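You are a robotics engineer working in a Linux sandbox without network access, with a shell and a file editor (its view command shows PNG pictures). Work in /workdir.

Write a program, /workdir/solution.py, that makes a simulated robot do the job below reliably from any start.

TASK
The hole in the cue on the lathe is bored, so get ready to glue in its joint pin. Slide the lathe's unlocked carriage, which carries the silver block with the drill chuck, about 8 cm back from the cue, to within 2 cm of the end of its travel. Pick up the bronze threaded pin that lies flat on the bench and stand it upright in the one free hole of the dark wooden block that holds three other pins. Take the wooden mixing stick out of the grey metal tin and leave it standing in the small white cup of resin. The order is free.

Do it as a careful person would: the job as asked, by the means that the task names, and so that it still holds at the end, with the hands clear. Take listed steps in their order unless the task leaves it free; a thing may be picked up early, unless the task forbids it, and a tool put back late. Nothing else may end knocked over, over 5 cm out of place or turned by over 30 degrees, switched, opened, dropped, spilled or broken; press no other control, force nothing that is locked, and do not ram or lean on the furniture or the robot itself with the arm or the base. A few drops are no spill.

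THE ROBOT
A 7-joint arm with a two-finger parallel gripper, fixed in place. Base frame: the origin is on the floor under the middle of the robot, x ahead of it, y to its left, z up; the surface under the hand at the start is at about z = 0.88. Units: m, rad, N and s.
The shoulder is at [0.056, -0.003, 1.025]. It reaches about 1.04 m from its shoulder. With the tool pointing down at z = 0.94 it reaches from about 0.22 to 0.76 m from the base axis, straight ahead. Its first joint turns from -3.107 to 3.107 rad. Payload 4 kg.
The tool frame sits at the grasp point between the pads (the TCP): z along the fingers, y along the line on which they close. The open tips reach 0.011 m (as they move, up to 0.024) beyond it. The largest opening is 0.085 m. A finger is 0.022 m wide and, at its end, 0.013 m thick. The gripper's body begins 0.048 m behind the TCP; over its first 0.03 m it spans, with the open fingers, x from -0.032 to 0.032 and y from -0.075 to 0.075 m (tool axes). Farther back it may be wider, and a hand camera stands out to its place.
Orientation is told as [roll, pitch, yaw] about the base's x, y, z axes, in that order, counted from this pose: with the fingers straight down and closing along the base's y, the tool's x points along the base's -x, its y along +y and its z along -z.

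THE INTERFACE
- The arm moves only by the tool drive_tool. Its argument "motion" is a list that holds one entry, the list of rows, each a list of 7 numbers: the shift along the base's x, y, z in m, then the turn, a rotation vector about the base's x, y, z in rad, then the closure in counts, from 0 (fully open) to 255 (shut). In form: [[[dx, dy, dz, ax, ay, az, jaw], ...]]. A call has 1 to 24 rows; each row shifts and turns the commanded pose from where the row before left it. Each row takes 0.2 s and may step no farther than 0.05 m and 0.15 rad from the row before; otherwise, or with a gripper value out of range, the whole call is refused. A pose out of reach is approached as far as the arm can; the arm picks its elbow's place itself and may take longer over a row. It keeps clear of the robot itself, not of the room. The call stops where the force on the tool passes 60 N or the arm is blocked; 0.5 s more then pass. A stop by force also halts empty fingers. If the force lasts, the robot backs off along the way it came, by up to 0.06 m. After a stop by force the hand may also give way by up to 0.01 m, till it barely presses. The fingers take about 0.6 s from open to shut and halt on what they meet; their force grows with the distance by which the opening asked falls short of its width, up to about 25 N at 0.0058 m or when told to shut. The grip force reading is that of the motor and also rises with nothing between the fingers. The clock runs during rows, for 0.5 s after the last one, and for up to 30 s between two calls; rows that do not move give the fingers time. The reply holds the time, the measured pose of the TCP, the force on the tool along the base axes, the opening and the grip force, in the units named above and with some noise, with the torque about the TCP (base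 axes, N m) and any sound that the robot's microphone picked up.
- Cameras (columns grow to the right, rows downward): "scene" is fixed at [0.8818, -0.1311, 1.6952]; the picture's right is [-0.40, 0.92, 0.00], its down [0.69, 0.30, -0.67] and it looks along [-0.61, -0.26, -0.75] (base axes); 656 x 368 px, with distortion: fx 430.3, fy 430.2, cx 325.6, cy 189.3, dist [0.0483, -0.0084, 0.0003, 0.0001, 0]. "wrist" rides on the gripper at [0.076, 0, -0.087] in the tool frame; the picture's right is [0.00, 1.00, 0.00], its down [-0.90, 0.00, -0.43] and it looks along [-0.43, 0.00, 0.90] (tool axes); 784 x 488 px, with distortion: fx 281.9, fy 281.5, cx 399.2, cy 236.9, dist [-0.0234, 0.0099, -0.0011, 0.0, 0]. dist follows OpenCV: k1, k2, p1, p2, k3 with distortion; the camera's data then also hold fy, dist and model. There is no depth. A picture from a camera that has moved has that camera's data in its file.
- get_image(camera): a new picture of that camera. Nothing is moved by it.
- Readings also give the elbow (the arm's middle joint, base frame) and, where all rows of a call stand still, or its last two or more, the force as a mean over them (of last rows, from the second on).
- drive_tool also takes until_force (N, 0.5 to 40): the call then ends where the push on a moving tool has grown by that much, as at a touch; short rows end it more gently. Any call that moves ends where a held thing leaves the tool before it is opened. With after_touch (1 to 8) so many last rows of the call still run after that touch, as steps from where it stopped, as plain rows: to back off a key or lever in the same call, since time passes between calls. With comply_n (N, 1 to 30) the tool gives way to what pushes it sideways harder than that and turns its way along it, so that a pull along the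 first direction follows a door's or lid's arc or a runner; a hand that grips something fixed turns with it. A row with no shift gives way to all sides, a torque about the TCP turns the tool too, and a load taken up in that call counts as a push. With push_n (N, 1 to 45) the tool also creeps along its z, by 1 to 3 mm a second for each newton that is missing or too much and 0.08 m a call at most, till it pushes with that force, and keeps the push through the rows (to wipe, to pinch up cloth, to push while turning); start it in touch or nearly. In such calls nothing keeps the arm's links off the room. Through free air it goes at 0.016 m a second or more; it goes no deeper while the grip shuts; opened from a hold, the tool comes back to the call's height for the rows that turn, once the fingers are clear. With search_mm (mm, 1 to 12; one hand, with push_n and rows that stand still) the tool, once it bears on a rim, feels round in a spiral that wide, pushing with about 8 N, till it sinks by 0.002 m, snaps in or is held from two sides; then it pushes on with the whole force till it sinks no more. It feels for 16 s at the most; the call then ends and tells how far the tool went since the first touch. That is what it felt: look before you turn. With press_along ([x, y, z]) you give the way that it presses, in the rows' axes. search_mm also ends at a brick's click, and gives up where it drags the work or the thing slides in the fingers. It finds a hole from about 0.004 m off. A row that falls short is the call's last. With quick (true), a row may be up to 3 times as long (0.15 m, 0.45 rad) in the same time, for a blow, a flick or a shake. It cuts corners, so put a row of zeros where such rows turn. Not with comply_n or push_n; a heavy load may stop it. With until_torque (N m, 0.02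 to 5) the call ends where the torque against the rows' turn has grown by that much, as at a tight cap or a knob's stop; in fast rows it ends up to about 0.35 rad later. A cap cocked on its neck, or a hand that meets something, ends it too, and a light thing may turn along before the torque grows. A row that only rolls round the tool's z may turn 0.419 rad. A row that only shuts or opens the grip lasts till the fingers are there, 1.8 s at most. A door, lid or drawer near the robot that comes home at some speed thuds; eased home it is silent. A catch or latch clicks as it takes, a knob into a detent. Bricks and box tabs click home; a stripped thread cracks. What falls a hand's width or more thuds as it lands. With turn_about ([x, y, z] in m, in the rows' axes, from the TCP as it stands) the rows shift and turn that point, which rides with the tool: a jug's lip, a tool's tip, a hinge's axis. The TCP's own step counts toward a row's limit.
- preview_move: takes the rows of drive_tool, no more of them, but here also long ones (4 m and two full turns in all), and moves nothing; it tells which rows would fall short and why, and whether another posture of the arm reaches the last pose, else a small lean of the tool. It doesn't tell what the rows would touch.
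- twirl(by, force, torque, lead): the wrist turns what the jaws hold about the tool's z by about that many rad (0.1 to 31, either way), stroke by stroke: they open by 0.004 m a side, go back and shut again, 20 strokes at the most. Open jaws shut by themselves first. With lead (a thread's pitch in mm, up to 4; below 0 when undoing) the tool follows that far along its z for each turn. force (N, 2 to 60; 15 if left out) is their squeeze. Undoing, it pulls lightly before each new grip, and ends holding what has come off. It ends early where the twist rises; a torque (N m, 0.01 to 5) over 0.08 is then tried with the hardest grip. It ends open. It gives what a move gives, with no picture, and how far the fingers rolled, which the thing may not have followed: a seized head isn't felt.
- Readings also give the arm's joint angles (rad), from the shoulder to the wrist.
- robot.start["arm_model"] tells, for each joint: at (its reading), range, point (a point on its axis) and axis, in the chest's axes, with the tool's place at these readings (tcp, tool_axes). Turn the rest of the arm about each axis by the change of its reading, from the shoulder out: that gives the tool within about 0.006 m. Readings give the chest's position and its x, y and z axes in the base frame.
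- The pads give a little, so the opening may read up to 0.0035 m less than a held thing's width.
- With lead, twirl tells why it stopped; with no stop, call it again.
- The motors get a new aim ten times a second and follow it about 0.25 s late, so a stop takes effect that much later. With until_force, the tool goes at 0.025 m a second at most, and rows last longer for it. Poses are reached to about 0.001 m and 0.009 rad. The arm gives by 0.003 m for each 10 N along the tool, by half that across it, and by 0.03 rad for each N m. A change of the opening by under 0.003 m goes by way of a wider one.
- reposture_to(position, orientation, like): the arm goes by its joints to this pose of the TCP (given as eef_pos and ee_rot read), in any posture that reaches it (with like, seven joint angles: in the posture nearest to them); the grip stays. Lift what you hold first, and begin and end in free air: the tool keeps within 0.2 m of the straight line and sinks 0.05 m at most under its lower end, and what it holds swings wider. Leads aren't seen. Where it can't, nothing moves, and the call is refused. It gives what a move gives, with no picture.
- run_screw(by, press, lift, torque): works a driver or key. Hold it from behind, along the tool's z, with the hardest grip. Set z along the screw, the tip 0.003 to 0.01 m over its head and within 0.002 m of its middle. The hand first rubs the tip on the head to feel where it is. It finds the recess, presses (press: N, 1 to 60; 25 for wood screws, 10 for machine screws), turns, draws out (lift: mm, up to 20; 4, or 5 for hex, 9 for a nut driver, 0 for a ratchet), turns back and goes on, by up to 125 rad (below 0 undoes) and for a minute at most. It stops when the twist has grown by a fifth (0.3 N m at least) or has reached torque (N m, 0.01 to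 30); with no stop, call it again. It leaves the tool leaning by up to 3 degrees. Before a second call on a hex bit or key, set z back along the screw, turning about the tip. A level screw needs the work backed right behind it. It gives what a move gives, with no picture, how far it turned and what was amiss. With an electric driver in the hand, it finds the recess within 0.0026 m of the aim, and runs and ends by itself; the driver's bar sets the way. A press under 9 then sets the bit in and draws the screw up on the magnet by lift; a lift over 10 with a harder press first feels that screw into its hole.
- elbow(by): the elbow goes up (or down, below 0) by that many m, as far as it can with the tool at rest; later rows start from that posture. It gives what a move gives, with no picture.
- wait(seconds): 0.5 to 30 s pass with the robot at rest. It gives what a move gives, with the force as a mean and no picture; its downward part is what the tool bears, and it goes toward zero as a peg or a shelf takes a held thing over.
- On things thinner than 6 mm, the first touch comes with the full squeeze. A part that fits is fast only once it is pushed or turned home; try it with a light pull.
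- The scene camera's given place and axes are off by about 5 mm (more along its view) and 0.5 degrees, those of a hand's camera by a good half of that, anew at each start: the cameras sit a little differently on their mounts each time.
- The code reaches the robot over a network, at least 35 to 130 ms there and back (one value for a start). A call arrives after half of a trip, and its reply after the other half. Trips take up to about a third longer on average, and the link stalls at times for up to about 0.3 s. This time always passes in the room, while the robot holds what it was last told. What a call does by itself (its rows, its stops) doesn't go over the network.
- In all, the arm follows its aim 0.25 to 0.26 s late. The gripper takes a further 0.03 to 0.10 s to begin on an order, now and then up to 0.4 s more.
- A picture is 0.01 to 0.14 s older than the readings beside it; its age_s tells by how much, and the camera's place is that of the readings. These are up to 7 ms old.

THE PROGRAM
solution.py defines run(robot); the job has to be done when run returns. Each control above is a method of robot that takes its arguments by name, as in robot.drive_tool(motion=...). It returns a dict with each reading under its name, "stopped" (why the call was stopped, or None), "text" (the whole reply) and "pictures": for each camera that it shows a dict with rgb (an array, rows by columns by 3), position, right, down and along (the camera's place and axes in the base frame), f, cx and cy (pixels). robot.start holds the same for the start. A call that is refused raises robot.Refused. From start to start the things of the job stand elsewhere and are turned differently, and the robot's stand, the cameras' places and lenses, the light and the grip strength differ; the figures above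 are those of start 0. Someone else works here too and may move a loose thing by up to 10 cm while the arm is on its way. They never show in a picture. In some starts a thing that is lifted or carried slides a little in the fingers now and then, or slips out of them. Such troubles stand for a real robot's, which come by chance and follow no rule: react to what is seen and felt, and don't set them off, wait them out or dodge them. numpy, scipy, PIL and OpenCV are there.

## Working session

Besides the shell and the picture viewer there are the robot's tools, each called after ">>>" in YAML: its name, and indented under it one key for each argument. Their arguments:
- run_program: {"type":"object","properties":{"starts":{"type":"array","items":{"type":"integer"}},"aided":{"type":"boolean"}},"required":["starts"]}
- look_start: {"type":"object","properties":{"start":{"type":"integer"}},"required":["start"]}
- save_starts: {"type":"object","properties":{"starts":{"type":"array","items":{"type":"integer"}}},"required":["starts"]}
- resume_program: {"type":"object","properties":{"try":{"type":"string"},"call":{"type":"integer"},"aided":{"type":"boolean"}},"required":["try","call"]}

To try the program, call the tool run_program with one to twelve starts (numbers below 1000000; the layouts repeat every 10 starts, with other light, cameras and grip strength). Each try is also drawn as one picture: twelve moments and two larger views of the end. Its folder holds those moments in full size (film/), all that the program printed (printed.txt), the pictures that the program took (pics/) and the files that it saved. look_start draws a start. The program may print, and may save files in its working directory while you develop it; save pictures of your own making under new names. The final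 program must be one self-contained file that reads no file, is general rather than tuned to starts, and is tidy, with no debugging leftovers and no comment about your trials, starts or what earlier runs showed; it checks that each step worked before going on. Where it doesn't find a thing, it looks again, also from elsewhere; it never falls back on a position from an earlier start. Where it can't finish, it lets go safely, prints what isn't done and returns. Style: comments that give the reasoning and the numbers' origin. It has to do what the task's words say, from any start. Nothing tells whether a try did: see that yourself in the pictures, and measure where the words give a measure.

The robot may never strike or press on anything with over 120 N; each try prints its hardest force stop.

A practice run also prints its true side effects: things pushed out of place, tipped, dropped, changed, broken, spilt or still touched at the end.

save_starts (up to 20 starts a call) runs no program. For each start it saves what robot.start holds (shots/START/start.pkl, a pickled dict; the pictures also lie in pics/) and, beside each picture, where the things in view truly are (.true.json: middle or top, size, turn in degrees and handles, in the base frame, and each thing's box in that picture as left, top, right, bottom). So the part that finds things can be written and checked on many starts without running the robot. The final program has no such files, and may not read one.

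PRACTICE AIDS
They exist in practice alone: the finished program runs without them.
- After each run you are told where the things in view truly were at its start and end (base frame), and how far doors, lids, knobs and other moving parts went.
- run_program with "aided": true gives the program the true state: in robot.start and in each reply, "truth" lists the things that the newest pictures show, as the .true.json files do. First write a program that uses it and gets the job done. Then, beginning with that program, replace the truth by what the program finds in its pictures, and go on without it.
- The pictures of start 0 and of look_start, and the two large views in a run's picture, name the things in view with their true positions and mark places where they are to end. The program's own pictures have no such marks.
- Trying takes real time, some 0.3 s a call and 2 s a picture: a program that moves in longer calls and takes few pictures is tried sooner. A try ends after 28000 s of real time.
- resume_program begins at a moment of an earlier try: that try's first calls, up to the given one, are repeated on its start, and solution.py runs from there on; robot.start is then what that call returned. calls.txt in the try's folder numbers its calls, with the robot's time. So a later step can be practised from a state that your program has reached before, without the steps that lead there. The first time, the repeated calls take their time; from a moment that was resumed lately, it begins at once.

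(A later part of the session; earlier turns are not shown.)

```bash
cd /workdir; ls; ls dev dev/parts; cat dev/build.py; cat dev/parts/a_motion.py
```

```text
dev
pics
runs
shots
solution.py
start0
dev:
all_scene_a.png
all_scene_b.png
all_wrist_a.png
all_wrist_b.png
base.py
build.py
exp_stick.py
kin.py
logs.sh
m1.png
m2.png
mont.py
off.py
parts
show.py
t1.py
t2.py
t3.py
t_cal.py
t_cal2.py
tab.py
tab2.py
tab3.py
viz.py
z.png

dev/parts:
a_motion.py
b_find.py
b_stub.py
b_vision.py
c_job.py
z_dbg.py
z_truth.py
import sys
parts=['a_motion','b_vision','c_job']+['z_'+a for a in sys.argv[1:]]
s=''.join(open(f'/workdir/dev/parts/{p}.py').read() for p in parts)
compile(s,'solution.py','exec'); open('/workdir/solution.py','w').write(s); print(len(s.splitlines()),'lines')
"""Get ready to glue the joint pin into a cue.

Three steps: stand the bronze pin in the free hole of the pin block, slide the
lathe's carriage back, and move the mixing stick from its tin into the resin cup.
Everything is found in the hand camera's pictures, looked at again just before it
is touched, and checked afterwards. Units are m, rad and N, in the base frame.
"""
import itertools
import math
from dataclasses import dataclass, replace
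from math import radians

import cv2
import numpy as np
from scipy.optimize import least_squares
from scipy.spatial.transform import Rotation

UP = np.array([0.0, 0.0, 1.0])
BENCH = 0.88                      # height of the bench top, from the task


class Setback(Exception):
    """A step did not go as expected; the job looks again and starts it anew."""


# ------------------------------------------------------------------ geometry

def level(angle):
    """The horizontal unit vector(s) with this bearing."""
    return np.stack([np.cos(angle), np.sin(angle), np.zeros_like(angle, float)], -1)


def bearing(vector):
    return math.atan2(vector[1], vector[0])


def unit(vector):
    return vector / np.linalg.norm(vector, axis=-1, keepdims=True)


def wrap(angle):
    return (angle + math.pi) % math.tau - math.pi


def at_height(point, z):
    return np.array([point[0], point[1], z])


def apart(a, b):
    """Horizontal distance."""
    return math.hypot(a[0] - b[0], a[1] - b[1])


@dataclass
class Pose:
    """A tool pose whose fingers close along a level line.

    yaw is the bearing of the hand's camera side. A positive tilt swings the
    fingers that way, so that the camera rides on top.
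    """
    p: np.ndarray
    yaw: float
    tilt: float

    @property
    def axes(self):
        ahead, c, s = level(self.yaw), math.cos(self.tilt), math.sin(self.tilt)
        return np.column_stack([c * ahead + s * UP, -level(self.yaw + math.pi / 2), s * ahead - c * UP])

    @classmethod
    def placing(cls, tool_point, target, yaw, tilt):
        """The pose that brings a point of the tool frame to the target."""
        return cls(target - cls(target, yaw, tilt).axes @ tool_point, yaw, tilt)

    def shifted(self, shift):
        return replace(self, p=self.p + shift)

    def back(self, distance):
        return self.shifted(-distance * self.axes[:, 2])


@dataclass
class Solid:
    """An obstacle: an upright box with rounded corners that stands on the bench."""
    centre: np.ndarray
    top: float
    radius: float = 0.0
    half: tuple = (0.0, 0.0)
    yaw: float = 0.0

    def gap(self, points):
        offset = points - self.centre
        along = np.abs(offset @ level(self.yaw)) - self.half[0]
        across = np.abs(offset @ level(self.yaw + math.pi / 2)) - self.half[1]
        side = np.hypot(along.clip(0), across.clip(0)) + np.maximum(along, across).clip(None, 0) - self.radius
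        above = points[:, 2] - self.top
        return (np.hypot(side.clip(0), above.clip(0)) + np.maximum(side, above).clip(None, 0)).min()


# ------------------------------------------------------------------- the arm

# Link lengths and joint limits as robot.start["arm_model"] gives them.
SHOULDER = np.array([0.06, 0.0, 1.025])
UPPER_ARM, FOREARM, HAND = 0.421, 0.314, 0.310
ELBOW_LIMIT, WRIST_LIMIT, ROLL_LIMIT = 2.53, 2.04, 3.05
MAST_HEAD = np.array([-0.02, 0.16, 1.525])   # on the robot's own stand
TOOL_AT_ZERO = np.diag([-1.0, 1.0, -1.0])    # the tool's axes where ee_rot reads zero
OPEN = 0.085
FINGER_TIP = 0.024                # how far nearly shut fingers reach beyond the TCP
FINGER_HALF = 0.011               # half of a finger's width


def box_points(x, y, z, spacing):
    """A grid of points that fills the box with these (low, high) bounds."""
    ticks = [np.linspace(a, b, math.ceil((b - a) / spacing) + 1) for a, b in (x, y, z)]
    return np.stack(np.meshgrid(*ticks), -1).reshape(-1, 3)


# The hand's shape in the tool frame: the body as the task gives it, the rest
# measured in the scene camera's pictures.
HAND_BODY = np.vstack([
    box_points((-0.032, 0.032), (-0.040, 0.040), (-0.100, -0.048), 0.017),   # palm
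    box_points((-0.018, 0.018), (-0.075, 0.075), (-0.100, -0.040), 0.018),   # knuckles
    box_points((0.066, 0.092), (-0.013, 0.013), (-0.122, -0.085), 0.013),    # camera
    box_points((-0.056, 0.066), (-0.030, 0.030), (-0.125, -0.100), 0.025),   # its mount
    box_points((0.037, 0.080), (-0.046, 0.046), (-0.175, -0.135), 0.024),    # sensor module
    box_points((-0.042, 0.042), (-0.042, 0.042), (-0.360, -0.125), 0.030),   # wrist
])


def finger_points(opening):
    pad = box_points((-FINGER_HALF, FINGER_HALF), (0.0, 0.013), (-0.015, FINGER_TIP), 0.008)
    link = box_points((-0.013, 0.013), (0.0, 0.028), (-0.040, -0.020), 0.014)
    finger = np.vstack([pad, link]) + [0.0, opening / 2, 0.0]
    return np.vstack([finger, finger * [1, -1, 1]])


def wrist_offset(pose):
    return pose.p - HAND * pose.axes[:, 2] - SHOULDER


def relative_yaw(pose):
    """The yaw against the arm's own bearing: about what the last joint reads."""
    return wrap(pose.yaw - bearing(wrist_offset(pose)))


def joint_margin(pose):
    """How far (rad) the arm is from the limits of its posture, with the elbow up."""
    wrist = wrist_offset(pose)
    span = np.linalg.norm(wrist)
    cos_elbow = (span ** 2 - UPPER_ARM ** 2 - FOREARM ** 2) / (2 * UPPER_ARM * FOREARM)
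    if abs(cos_elbow) >= 1:
        return -1.0
    elbow = math.acos(cos_elbow)
    slope = math.asin(wrist[2] / span) - math.asin(UPPER_ARM * math.sin(elbow) / span)
    forearm = math.cos(slope) * level(bearing(wrist)) + math.sin(slope) * UP
    bend = math.acos(np.clip(forearm @ pose.axes[:, 2], -1, 1))
    to_head = MAST_HEAD - SHOULDER - wrist
    head_gap = np.linalg.norm(to_head - np.clip(to_head @ forearm, -FOREARM, 0) * forearm)
    return min(elbow - 0.25,                       # the last 0.25 rad of stretching gain only 6 mm
               ELBOW_LIMIT - elbow,
               WRIST_LIMIT - bend,
               ROLL_LIMIT - abs(relative_yaw(pose)),
               math.pi / 2 + 0.3 - slope - elbow,  # an upper arm that leans back flips the shoulder
               8 * (head_gap - 0.135))             # the forearm meets the mast's head at 0.135 m


def between(start, goal, step, turn):
    """Poses from start to goal, round the base and never through the last joint's dead zone."""
    first, last = start.p - SHOULDER, goal.p - SHOULDER
    swing = wrap(bearing(last) - bearing(first))
    spin = (relative_yaw(goal) - relative_yaw(start)
            + wrap(bearing(wrist_offset(goal)) - bearing(wrist_offset(start))))
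    near, far = math.hypot(*first[:2]), math.hypot(*last[:2])
    length = math.hypot(swing * max(near, far), far - near, last[2] - first[2])
    count = math.ceil(max(length / step, math.hypot(spin, goal.tilt - start.tilt) / turn, 1))
    return [Pose(SHOULDER + (near + t * (far - near)) * level(bearing(first) + t * swing)
                 + (first[2] + t * (last[2] - first[2])) * UP,
                 start.yaw + t * spin, start.tilt + t * (goal.tilt - start.tilt))
            for t in np.arange(1, count + 1) / count]


class Arm:
    """Moves the tool and keeps the newest readings."""

    def __init__(self, robot):
        self.robot = robot
        self.jaw = 0
        self.read(robot.start)

    def read(self, reply):
        self.axes = Rotation.from_euler("xyz", reply["ee_rot"]).as_matrix() @ TOOL_AT_ZERO
        yaw = math.atan2(self.axes[0, 1], -self.axes[1, 1])
        fingers = self.axes[:, 2]
        self.pose = Pose(np.array(reply["eef_pos"]), yaw, math.atan2(fingers @ level(yaw), -fingers[2]))
        self.elbow = np.array(reply["elbow"])
        self.width = reply["width"]
        self.force = np.array(reply["ft_force"])
        return reply["stopped"] or ("out of reach" if "out of reach" in reply["text"] else None)

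    def drive(self, rows, **options):
        rows = [[*map(float, row), self.jaw] for row in rows]
        return self.read(self.robot.drive_tool(motion=[rows], **options))

    def rest(self, seconds=0.5):
        self.read(self.robot.wait(seconds=seconds))

    def follow(self, poses, **options):
        """Drives through the poses. Returns why that stopped early, or None."""
        points = [self.pose.p] + [pose.p for pose in poses]
        frames = [self.axes] + [pose.axes for pose in poses]
        rows = [[*(points[i + 1] - points[i]), *Rotation.from_matrix(frames[i + 1] @ frames[i].T).as_rotvec()]
                for i in range(len(poses))]
        for first in range(0, len(rows), 24):
            stopped = self.drive(rows[first:first + 24], **options)
            if stopped:
                return stopped
        return None

    def line(self, goal, step=0.015, **options):
        """A straight move. Returns why it stopped early, or None."""
        start = self.pose
        shift, spin, dip = goal.p - start.p, wrap(goal.yaw - start.yaw), goal.tilt - start.tilt
        count = math.ceil(max(np.linalg.norm(shift) / step, math.hypot(spin, dip) / 0.08, 1))
        return self.follow([Pose(start.p + t * shift, start.yaw + t * spin, start.tilt + t * dip)
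                            for t in np.arange(1, count + 1) / count], **options)

    def settle(self, goal, tolerance=0.0006):
        """Friction in the joints leaves a mm or more after a move; small moves take that out."""
        for _ in range(4):
            if np.linalg.norm(goal.p - self.pose.p) < tolerance:
                break
            self.line(goal)

    def raise_elbow(self):
        """The arm lets its elbow drift sideways, but joint_margin counts on it being up."""
        if abs((self.elbow - SHOULDER) @ level(bearing(wrist_offset(self.pose)) + math.pi / 2)) > 0.05:
            before = self.elbow
            self.read(self.robot.elbow(by=0.15))
            print('   elbow', before, self.elbow, self.q.round(1))

    def unwind(self, goal):
        """Goes from free air to the goal by the joints, into the plain elbow-up posture."""
        self.read(self.robot.reposture_to(
            position=goal.p.tolist(),
            orientation=Rotation.from_matrix(goal.axes @ TOOL_AT_ZERO).as_euler("xyz").tolist(),
            like=[bearing(wrist_offset(goal)), 0.2, 0.0, 1.3, 0.0, 1.5, relative_yaw(goal)]))

    def set_jaws(self, opening):
        self.jaw = round(255 * (1 - opening / OPEN))
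        self.drive([[0.0] * 6])


# ------------------------------------------------------------ keeping clear

class Space:
    """What the hand has to keep clear of, and moves that do so."""

    def __init__(self, arm):
        self.arm = arm
        self.solids = {}              # name of a thing -> its solids
        self.load = np.zeros((0, 3))  # points of the thing in the hand, tool frame

    def cost(self, pose, opening, ignore=(), low=False):
        """0 for an easy pose, 1 or more for a tight one, 100 or more for an impossible one.

        Low poses bring the fingers down to their work. In all others the whole
        hand stays above the small things on the bench that have no solids.
        """
        axes = pose.axes
        body = HAND_BODY @ axes.T + pose.p
        fingers = np.vstack([finger_points(opening)] + ([] if low else [self.load])) @ axes.T + pose.p
        hand = np.vstack([body, fingers])
        gap = min([solid.gap(hand) for name, solids in self.solids.items() if name not in ignore
                   for solid in solids] + [body[:, 2].min() - BENCH])
        margin = joint_margin(pose)
        # Sanding blocks, pads and tins of wax stand up to 45 mm high.
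        clutter = BENCH + 0.05 - (body if low else hand)[:, 2].min()
        return (max(0.0, 1 - gap / 0.025) ** 2 + max(0.0, 1 - margin / 0.3) ** 2 + max(0.0, clutter / 0.02)
                + 100 * max(0.0, (gap < 0.002) - gap / 0.01 * (gap < 0)) + 100 * (margin < 0.02))

    def travel(self, goal):
        """Goes to the goal through free air: straight, or else over whatever is in the way."""
        arm, start = self.arm, self.arm.pose
        step, turn = (0.025, 0.08) if len(self.load) else (0.04, 0.12)
        highest = max(start.p[2], goal.p[2])
        ways = [[start, goal]] + [
            [start, replace(start, p=at_height(start.p, z)), replace(goal, p=at_height(goal.p, z)), goal]
            for z in highest + np.array([0.0, 0.03, 0.06, 0.10, 0.15])]
        best = None
        for rank, way in enumerate(ways):
            poses = [pose for a, b in zip(way, way[1:]) for pose in between(a, b, step, turn)]
            cost = max(self.cost(pose, arm.width) for pose in poses) + 0.03 * rank
            if best is None or cost < best[0]:
                best = cost, poses
        stopped = arm.follow(best[1])
        if stopped:
            raise Setback(f"a move stopped: {stopped}")
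        arm.raise_elbow()
```

```bash
cd /workdir; cat dev/parts/b_vision.py; cat dev/parts/b_find.py
```

```text
# -------------------------------------------------------------- the pictures

# The hand camera in the tool frame, as the task gives it: place, then right, down and along.
CAMERA_PLACE = np.array([0.076, 0.0, -0.0873])
CAMERA_AXES = np.array([[0.0, 1.0, 0.0], [-0.9026, 0.0, -0.4305], [-0.4305, 0.0, 0.9026]])
# Log RGB -> brightness, redness, yellowness. Colour counts double: wood, cork,
# stick and bronze differ more in it than in brightness.
COLOUR_MIX = np.array([[0.3, 0.5, 0.2], [2.0, -2.0, 0.0], [0.0, 1.0, -1.0]], np.float32)
TONE_STEP = np.array([0.8, 0.35, 0.25], np.float32)   # about the bench's difference from white
EDGE_STEP = 0.04                  # log brightness per pixel of an edge that counts half


def blur(image, sigma):
    return cv2.GaussianBlur(image, (0, 0), sigma)


def edge_field(colour, sigma):
    """Edge strength (0 to 1) times the cosine and sine of twice the edge's direction."""
    smooth = blur(colour, sigma)
    dx, dy = (cv2.Scharr(smooth, cv2.CV_32F, *order, scale=sigma / 32) for order in ((1, 0), (0, 1)))
    xx, xy, yy = (blur((a * b).sum(-1), 0.7) for a, b in ((dx, dx), (dx, dy), (dy, dy)))
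    steepness = np.sqrt(xx + yy) + 1e-6
    return np.dstack([yy - xx, -2 * xy]) / (steepness * (steepness + EDGE_STEP))[..., None]


class View:
    """A picture of the hand camera with the tool's pose at that moment."""

    def __init__(self, picture, arm, eye):
        self.lens = np.array([[picture["f"], 0, picture["cx"]], [0, picture["fy"], picture["cy"]], [0, 0, 1]])
        self.distortion = np.array(picture["dist"], float)
        self.tool_p, self.tool_axes, self.eye = arm.pose.p, arm.axes, eye
        self.shut = arm.width < 0.04
        self.colour = np.log(picture["rgb"].astype(np.float32) + 8) @ COLOUR_MIX.T
        self.edges = {"fine": edge_field(self.colour, 0.8), "coarse": edge_field(self.colour, 2.0)}

    @property
    def place(self):
        return self.tool_p + self.tool_axes @ (CAMERA_PLACE + self.eye.mount[:3])

    @property
    def axes(self):
        return Rotation.from_rotvec(self.eye.mount[3:]).as_matrix() @ CAMERA_AXES @ self.tool_axes.T

    def project(self, points):
        """The points' pixels, and whether they are in the picture and clear of the fingers."""
        seen = (points - self.place).astype(np.float32) @ self.axes.T.astype(np.float32)
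        depth = seen[..., 2].clip(0.01)
        x, y = (seen[..., 0] / depth).clip(-2, 2), (seen[..., 1] / depth).clip(-2, 2)
        k1, k2, p1, p2, k3 = self.distortion.tolist()
        (fx, _, cx), (_, fy, cy), _ = self.lens.tolist()
        r2 = x * x + y * y
        radial = 1 + r2 * (k1 + r2 * (k2 + r2 * k3))
        column = cx + fx * (x * radial + 2 * p1 * x * y + p2 * (r2 + 2 * x * x))
        row = cy + fy * (y * radial + p1 * (r2 + 2 * y * y) + 2 * p2 * x * y)
        # The outline of the fingers in the picture, with 12 px to spare for the mount's error.
        aside = np.abs(column - cx)
        if self.shut:
            free = row < 238 + 0.8 * (aside - 45).clip(0)
        else:
            free = (row < 270 + 0.5 * (aside - 135).clip(0)) | ((aside < 82) & (row < 430))
        height, width = self.colour.shape[:2]
        inside = (column > 2) & (column < width - 3) & (row > 2) & (row < height - 3) & (depth > 0.02)
        return np.stack([column, row], -1), free & inside

    def sample(self, image, points):
        """The image's values at an array of points (rows, columns, 3), and which are valid."""
        pixels, valid = self.project(points)
        return cv2.remap(image, pixels, None, cv2.INTER_LINEAR), valid

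    def tones(self, colours):
        """Colours as differences from the bench's, squashed to between -1 and 1."""
        return np.tanh((colours - self.eye.bench_colour) / TONE_STEP)

    def on_bench(self, pixels):
        flat = cv2.undistortPoints(pixels.astype(float)[:, None], self.lens, self.distortion)[:, 0]
        rays = np.column_stack([flat, np.ones(len(flat))]) @ self.axes
        return self.place + rays * ((BENCH - self.place[2]) / rays[:, 2:])


def level_grid(centre, reach, cell):
    """A square of points round the centre; x grows with the column and y with the row."""
    ticks = cell * np.arange(-round(reach / cell), round(reach / cell) + 1)
    x, y = np.meshgrid(ticks, ticks)
    return centre + np.dstack([x, y, np.zeros_like(x)])


def peak_offset(around):
    """The sub-pixel place of the peak of a 3 x 3 patch, or None if it is a ridge."""
    slope = np.array([around[1, 2] - around[1, 0], around[2, 1] - around[0, 1]]) / 2
    mixed = (around[2, 2] + around[0, 0] - around[0, 2] - around[2, 0]) / 4
    curve = -np.array([[around[1] @ [1, -2, 1], mixed], [mixed, around[:, 1] @ [1, -2, 1]]])
    return np.linalg.solve(curve, slope) if np.linalg.eigvalsh(curve)[0] > 0.015 else None


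def match_bench(views, centre):
    """Pixels that show the same patch of the bench's grain in two of the views."""
    cell, half, slack = 0.00125, 16, 8
    grid = level_grid(at_height(centre, BENCH), 0.3, cell)
    grain, usable = [], []
    for view in views:
        flat, valid = view.sample(view.colour[..., 0], grid)
        grain.append(blur(flat, 1.0) - blur(flat, 4.0))
        usable.append(cv2.erode(valid.astype(np.uint8), np.ones((2 * (half + slack) + 1,) * 2)))
    spots = range(half + slack, len(grid) - half - slack, 2 * half)
    matches = []
    for a, b in itertools.combinations(range(len(views)), 2):
        pairs = []
        for row, column in itertools.product(spots, spots):
            if usable[a][row, column] and usable[b][row, column]:
                patch, field = (grain[k][row - r:row + r + 1, column - r:column + r + 1]
                                for k, r in ((a, half), (b, half + slack)))
                likeness = cv2.matchTemplate(field, patch, cv2.TM_CCOEFF_NORMED)
                _, best, _, (x, y) = cv2.minMaxLoc(likeness)
                if best > 0.7 and 0 < min(x, y) and max(x, y) < 2 * slack:
                    offset = peak_offset(likeness[y - 1:y + 2, x - 1:x + 2])
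                    if offset is not None:
                        pairs.append([grid[row, column], grid[row, column] + cell * np.r_[offset + [x, y] - slack, 0]])
        if pairs:
            pairs = np.array(pairs)
            matches.append((views[a], views[a].project(pairs[:, 0])[0], views[b], views[b].project(pairs[:, 1])[0]))
    return matches


class Eye:
    """Takes pictures and knows how the camera really sits on the hand."""

    def __init__(self, arm):
        self.arm = arm
        self.mount = np.zeros(6)      # shift and turn against the given mount
        self.bench_colour = np.zeros(3, np.float32)

    def look(self):
        self.arm.rest()               # a picture is older than the readings, so stand still first
        return View(self.arm.robot.get_image(camera="wrist")["pictures"]["wrist"], self.arm, self)

    def calibrate(self, views, centre):
        """Finds the mount at which the bench's grain lies at the same place in all views.

        As given it is off by some 3 mm and 0.3 degrees; the pin has under 1 mm of play.
        """
        def misfit(mount):
            self.mount = mount
            gaps = [(a.on_bench(in_a) - b.on_bench(in_b))[:, :2].ravel() / 0.0003 for a, in_a, b, in_b in matches]
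            return np.concatenate(gaps + [mount / np.repeat([0.003, 0.006], 3)])

        matches = match_bench(views, centre)
        self.mount = least_squares(misfit, self.mount, loss="cauchy", x_scale=0.001, max_nfev=25).x
        samples = [view.sample(view.colour, level_grid(at_height(centre, BENCH), 0.15, 0.01)) for view in views]
        self.bench_colour = np.median(np.vstack([colours[valid] for colours, valid in samples]), axis=0)


# ------------------------------------------------------- what things look like

# Sizes, measured in calibrated close-ups.
PIN_LENGTH, PIN_RADIUS = 0.076, 0.00465
STICK_LENGTH, STICK_WIDTH = 0.140, 0.012
RACK_HEIGHT, RACK_HALF = 0.028, (0.058, 0.022)       # the "rack" is the wooden pin block
HOLE_DEPTH, HOLE_RADIUS, HOLE_PLACES = 0.021, 0.0055, (-0.039, -0.013, 0.013, 0.039)
PIN_RISE = PIN_LENGTH - HOLE_DEPTH                   # of a standing pin over the rack
CUP_HEIGHT, TIN_HEIGHT, POT_RADIUS, POT_FLOOR = 0.051, 0.070, 0.027, 0.004
BLOCK_HEIGHT, BLOCK_HALF = 0.193, (0.027, 0.028)     # the carriage's silver block

# A model has one row for each feature: its place, the direction of the edge there,
# and the weights of that edge, of brightness, of redness and of yellowness.


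def features(points, along=(0, 0, 0), edge=0.0, tone=(0, 0, 0)):
    """Rows of a model that share the given weights between them."""
    points = np.array(points, float).reshape(-1, 3)
    weights = np.tile([edge, *tone], (len(points), 1)) / len(points)
    return np.hstack([points, np.broadcast_to(along, points.shape), weights])


def line(start, end, count, **weights):
    weights.setdefault("along", unit(np.subtract(end, start)))
    return features(np.linspace(start, end, count), **weights)


def ring(centre, radius, count, **weights):
    angles = np.arange(count) * math.tau / count
    return features(centre + radius * level(angles), along=level(angles + math.pi / 2), **weights)


def rectangle(half, count, edge):
    x, y = half
    return np.vstack([line((0.003 - x, side * y, 0), (x - 0.003, side * y, 0), count, edge=edge / 4) for side in (1, -1)]
                     + [line((side * x, 0.003 - y, 0), (side * x, y - 0.003, 0), count, edge=edge / 4) for side in (1, -1)])


def rails(y, z, count, **weights):
    """Two lines along a rod, at this distance on either side of its axis."""
    return np.vstack([line((0, side, z[0]), (0, side, z[1]), count, **weights) for side in (y, -y)])


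def standing_pin(x):
    """Seen from above, a pin's top is a bright ring round its domed end."""
    return np.vstack([ring((x, 0, PIN_RISE - 0.002), 0.0045, 8, edge=1.0),
                      ring((x, 0, PIN_RISE - 0.002), 0.002, 3, tone=(0.3, 0, 0))])


# The pots, the rack and the silver block have their origin in the middle of the top.
CUP = np.vstack([ring((0, 0, 0), POT_RADIUS, 32, edge=1.0),
                 ring((0, 0, 0), 0.022, 12, tone=(0.3, -0.3, 0)),
                 ring((0, 0, 0), 0.036, 12, tone=(-0.15, 0.15, 0))])
TIN = np.vstack([ring((0, 0, 0), POT_RADIUS - 0.0007, 32, edge=1.0),
                 ring((0, 0, 0), 0.018, 12, tone=(-0.3, -0.3, 0)),
                 ring((0, 0, 0), 0.036, 12, tone=(0.15, 0.15, 0))])
RACK = np.vstack([rectangle(RACK_HALF, 10, edge=1.0)]
                 + [standing_pin(x) * np.repeat([1, 0.25], [6, 4]) for x in HOLE_PLACES])
HOLE = np.vstack([ring((0, 0, 0), HOLE_RADIUS, 20, edge=1.0),
                  ring((0, 0, 0), 0.003, 6, tone=(-1.0, 0, 0)),
                  ring((0, 0, 0), 0.009, 8, tone=(1.0, 0, 0))])
# x points along the chuck to the cue.
BLOCK = np.vstack([
    rectangle(BLOCK_HALF, 10, edge=1.0),
    line((0.019, -0.020, 0), (0.019, 0.022, 0), 6, tone=(0.25, -0.1, 0)),        # bare silver
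    line((-0.018, 0.022, 0), (0.012, 0.022, 0), 4, tone=(0.25, -0.1, 0)),
    ring((-0.011, -0.006, 0.027), 0.006, 6, tone=(-0.25, 0, 0)),                 # dark lock knob
    features([(x, y, 0) for x in (0.054, 0.062) for y in (-0.016, -0.008, 0)], tone=(-0.25, 0, 0)),   # black chuck
    line((0.069, -0.016, 0), (0.069, 0.001, 0), 4, edge=0.15),
])
# Rods have their origin in the middle; z points to the top, which is the pin's domed end.
ACROSS = (0, 1, 0)
PIN_OUTLINE = np.vstack([
    rails(0.0035, (-0.036, 0.034), 14, edge=0.5),
    rails(0.0035, (0.044, 0.056), 3, edge=-0.15), rails(0.0035, (-0.056, -0.044), 3, edge=-0.15),
    rails(0.013, (-0.036, 0.034), 6, edge=-0.2),
    features([(0, 0, -0.038), (0, 0, 0.037)], along=ACROSS, edge=0.15)])
PIN = np.vstack([
    rails(0.0015, (-0.036, -0.019), 8, along=ACROSS, edge=0.1),                 # thread
    rails(0.0015, (-0.015, -0.004), 4, edge=0.1),                                # smooth shank
    rails(0.0015, (0.001, 0.032), 14, along=ACROSS, edge=0.15),                  # thread
    rails(0.0044, (-0.036, 0.032), 20, edge=0.3),
    line((0, -0.003, -0.038), (0, 0.003, -0.038), 4, edge=0.1),
    line((0, -0.0015, 0.038), (0, 0.0015, 0.038), 3, edge=0.05),
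    rails(0.0015, (-0.044, -0.041), 2, along=ACROSS, edge=-0.05)])


def stick_model(lowest):
    span = (lowest, STICK_LENGTH / 2 - 0.004)
    return np.vstack([
        rails(STICK_WIDTH / 2, span, 16, edge=0.45),
        line((0, -0.003, STICK_LENGTH / 2), (0, 0.003, STICK_LENGTH / 2), 4, edge=0.1),
        rails(0.003, span, 8, tone=(0.2, -0.3, 0.1)),
        rails(0.010, span, 8, tone=(-0.2, 0.3, -0.1))])


STICK = stick_model(0.004 - STICK_LENGTH / 2)
STICK_TOP = stick_model(0.002)    # the half that stands out of a pot


# ------------------------------------------------------------ finding things

@dataclass
class Find:
    """Where a model fits: its origin, its z-y-z Euler angles, and how well."""
    centre: np.ndarray
    yaw: float = 0.0
    lean: float = 0.0
    twist: float = 0.0
    score: float = 0.0

    @property
    def state(self):
        return np.array([*self.centre, self.yaw, self.lean, self.twist])

    @property
    def axes(self):
        return Rotation.from_euler("ZYZ", self.state[3:]).as_matrix()

    def point(self, x=0.0, z=0.0):
        return self.centre + self.axes @ [x, 0.0, z]


def scores(model, views, states, scale="fine"):
    """How well the model fits the views in each state. Only what is in sight counts."""
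    frames = Rotation.from_euler("ZYZ", states[:, 3:]).as_matrix().transpose(0, 2, 1)
    points = model[:, :3] @ frames + states[:, None, :3]
    ahead = points + 0.001 * model[:, 3:6] @ frames
    share = np.abs(model[:, 6:]).sum(1) / np.abs(model[:, 6:]).sum()
    total, seen = 0.0, 0.0
    for view in views:
        pixels, valid = view.project(points)
        if not valid.any():
            continue
        dx, dy = np.moveaxis(view.project(ahead)[0] - pixels, -1, 0)
        edges = cv2.remap(view.edges[scale], pixels, None, cv2.INTER_LINEAR)
        agreement = (edges[..., 0] * (dx * dx - dy * dy) + edges[..., 1] * 2 * dx * dy) / (dx * dx + dy * dy + 1e-9)
        tones = view.tones(cv2.remap(view.colour, pixels, None, cv2.INTER_LINEAR))
        total = total + ((agreement * model[:, 6] + (tones * model[:, 7:]).sum(-1)) * valid).sum(1)
        seen = seen + valid @ share
    return np.zeros(len(states)) + total / np.maximum(seen, 0.8)


def refine(model, views, guess, spread, rounds=8):
    """The best fit near the guess: draws states, keeps the best tenth and draws round those."""
    random = np.random.default_rng(0)
    mean, scatter = guess.state, np.diag(spread)
    for k in range(rounds):
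        states = mean + random.standard_normal((200, len(scatter))) @ scatter
        states[0] = mean
        best = states[np.argsort(-scores(model, views, states, "coarse" if k < 2 else "fine"))[:20]]
        scatter = (best - mean) / math.sqrt(len(best))
        mean = best.mean(0)
    return Find(mean[:3], *mean[3:], score=scores(model, views, mean[None])[0])


def flat_spread(shift, turn=0.0):
    """The spread for a thing that can only slide and turn on the bench."""
    return [shift, shift, 0.0, radians(turn), 0.0, 0.0]


class Overlay:
    """Views laid over each other on level planes: only what is at a plane's height stays sharp."""
    CELL, BORDER = 0.002, 42

    def __init__(self, views, centre, reach):
        self.views, self.planes = views, {}
        self.grid = level_grid(at_height(centre, 0.0), reach + self.BORDER * self.CELL, self.CELL)

    def plane(self, z):
        """The two parts of the edge field and the three tones, as means over the views."""
        key = round(z, 3)
        if key not in self.planes:
            total, count = 0.0, 0.0
            for view in self.views:
                colours, valid = view.sample(view.colour, self.grid + z * UP)
                valid = cv2.erode(valid.astype(np.float32), np.ones((5, 5)))
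                total = total + np.dstack([edge_field(colours, 0.8), view.tones(colours)]) * valid[..., None]
                count = count + valid
            self.planes[key] = cv2.split(blur(total / (count + 0.5)[..., None], 0.8))
        return self.planes[key]

    def search(self, model, z, yaws, lean=0.0, count=5):
        """The likeliest places of the model, whose origin is at this height."""
        size = len(self.grid) - 2 * self.BORDER
        best, best_yaw = np.full((size, size), -9.0, np.float32), np.zeros((size, size))
        for yaw in yaws:
            axes = Find(np.zeros(3), yaw, lean).axes
            total = np.zeros((size, size), np.float32)
            for point, along, (edge, *tone) in zip(model[:, :3] @ axes.T, model[:, 3:6] @ axes.T, model[:, 6:].tolist()):
                column, row = (self.BORDER + np.round(point[:2] / self.CELL)).astype(int)
                double = 2 * bearing(along)
                for weight, image in zip([edge * math.cos(double), edge * math.sin(double), *tone], self.plane(z + point[2])):
                    if abs(weight) > 1e-5:
                        cv2.scaleAdd(image[row:row + size, column:column + size], weight, total, total)
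            best_yaw[total > best] = yaw
            best = np.maximum(best, total)
        finds = []
        for _ in range(count):
            _, score, _, (column, row) = cv2.minMaxLoc(best)
            finds.append(Find(self.grid[row + self.BORDER, column + self.BORDER] + z * UP, best_yaw[row, column], lean, score=score))
            cv2.circle(best, (column, row), 12, -9.0, -1)
        return finds
```

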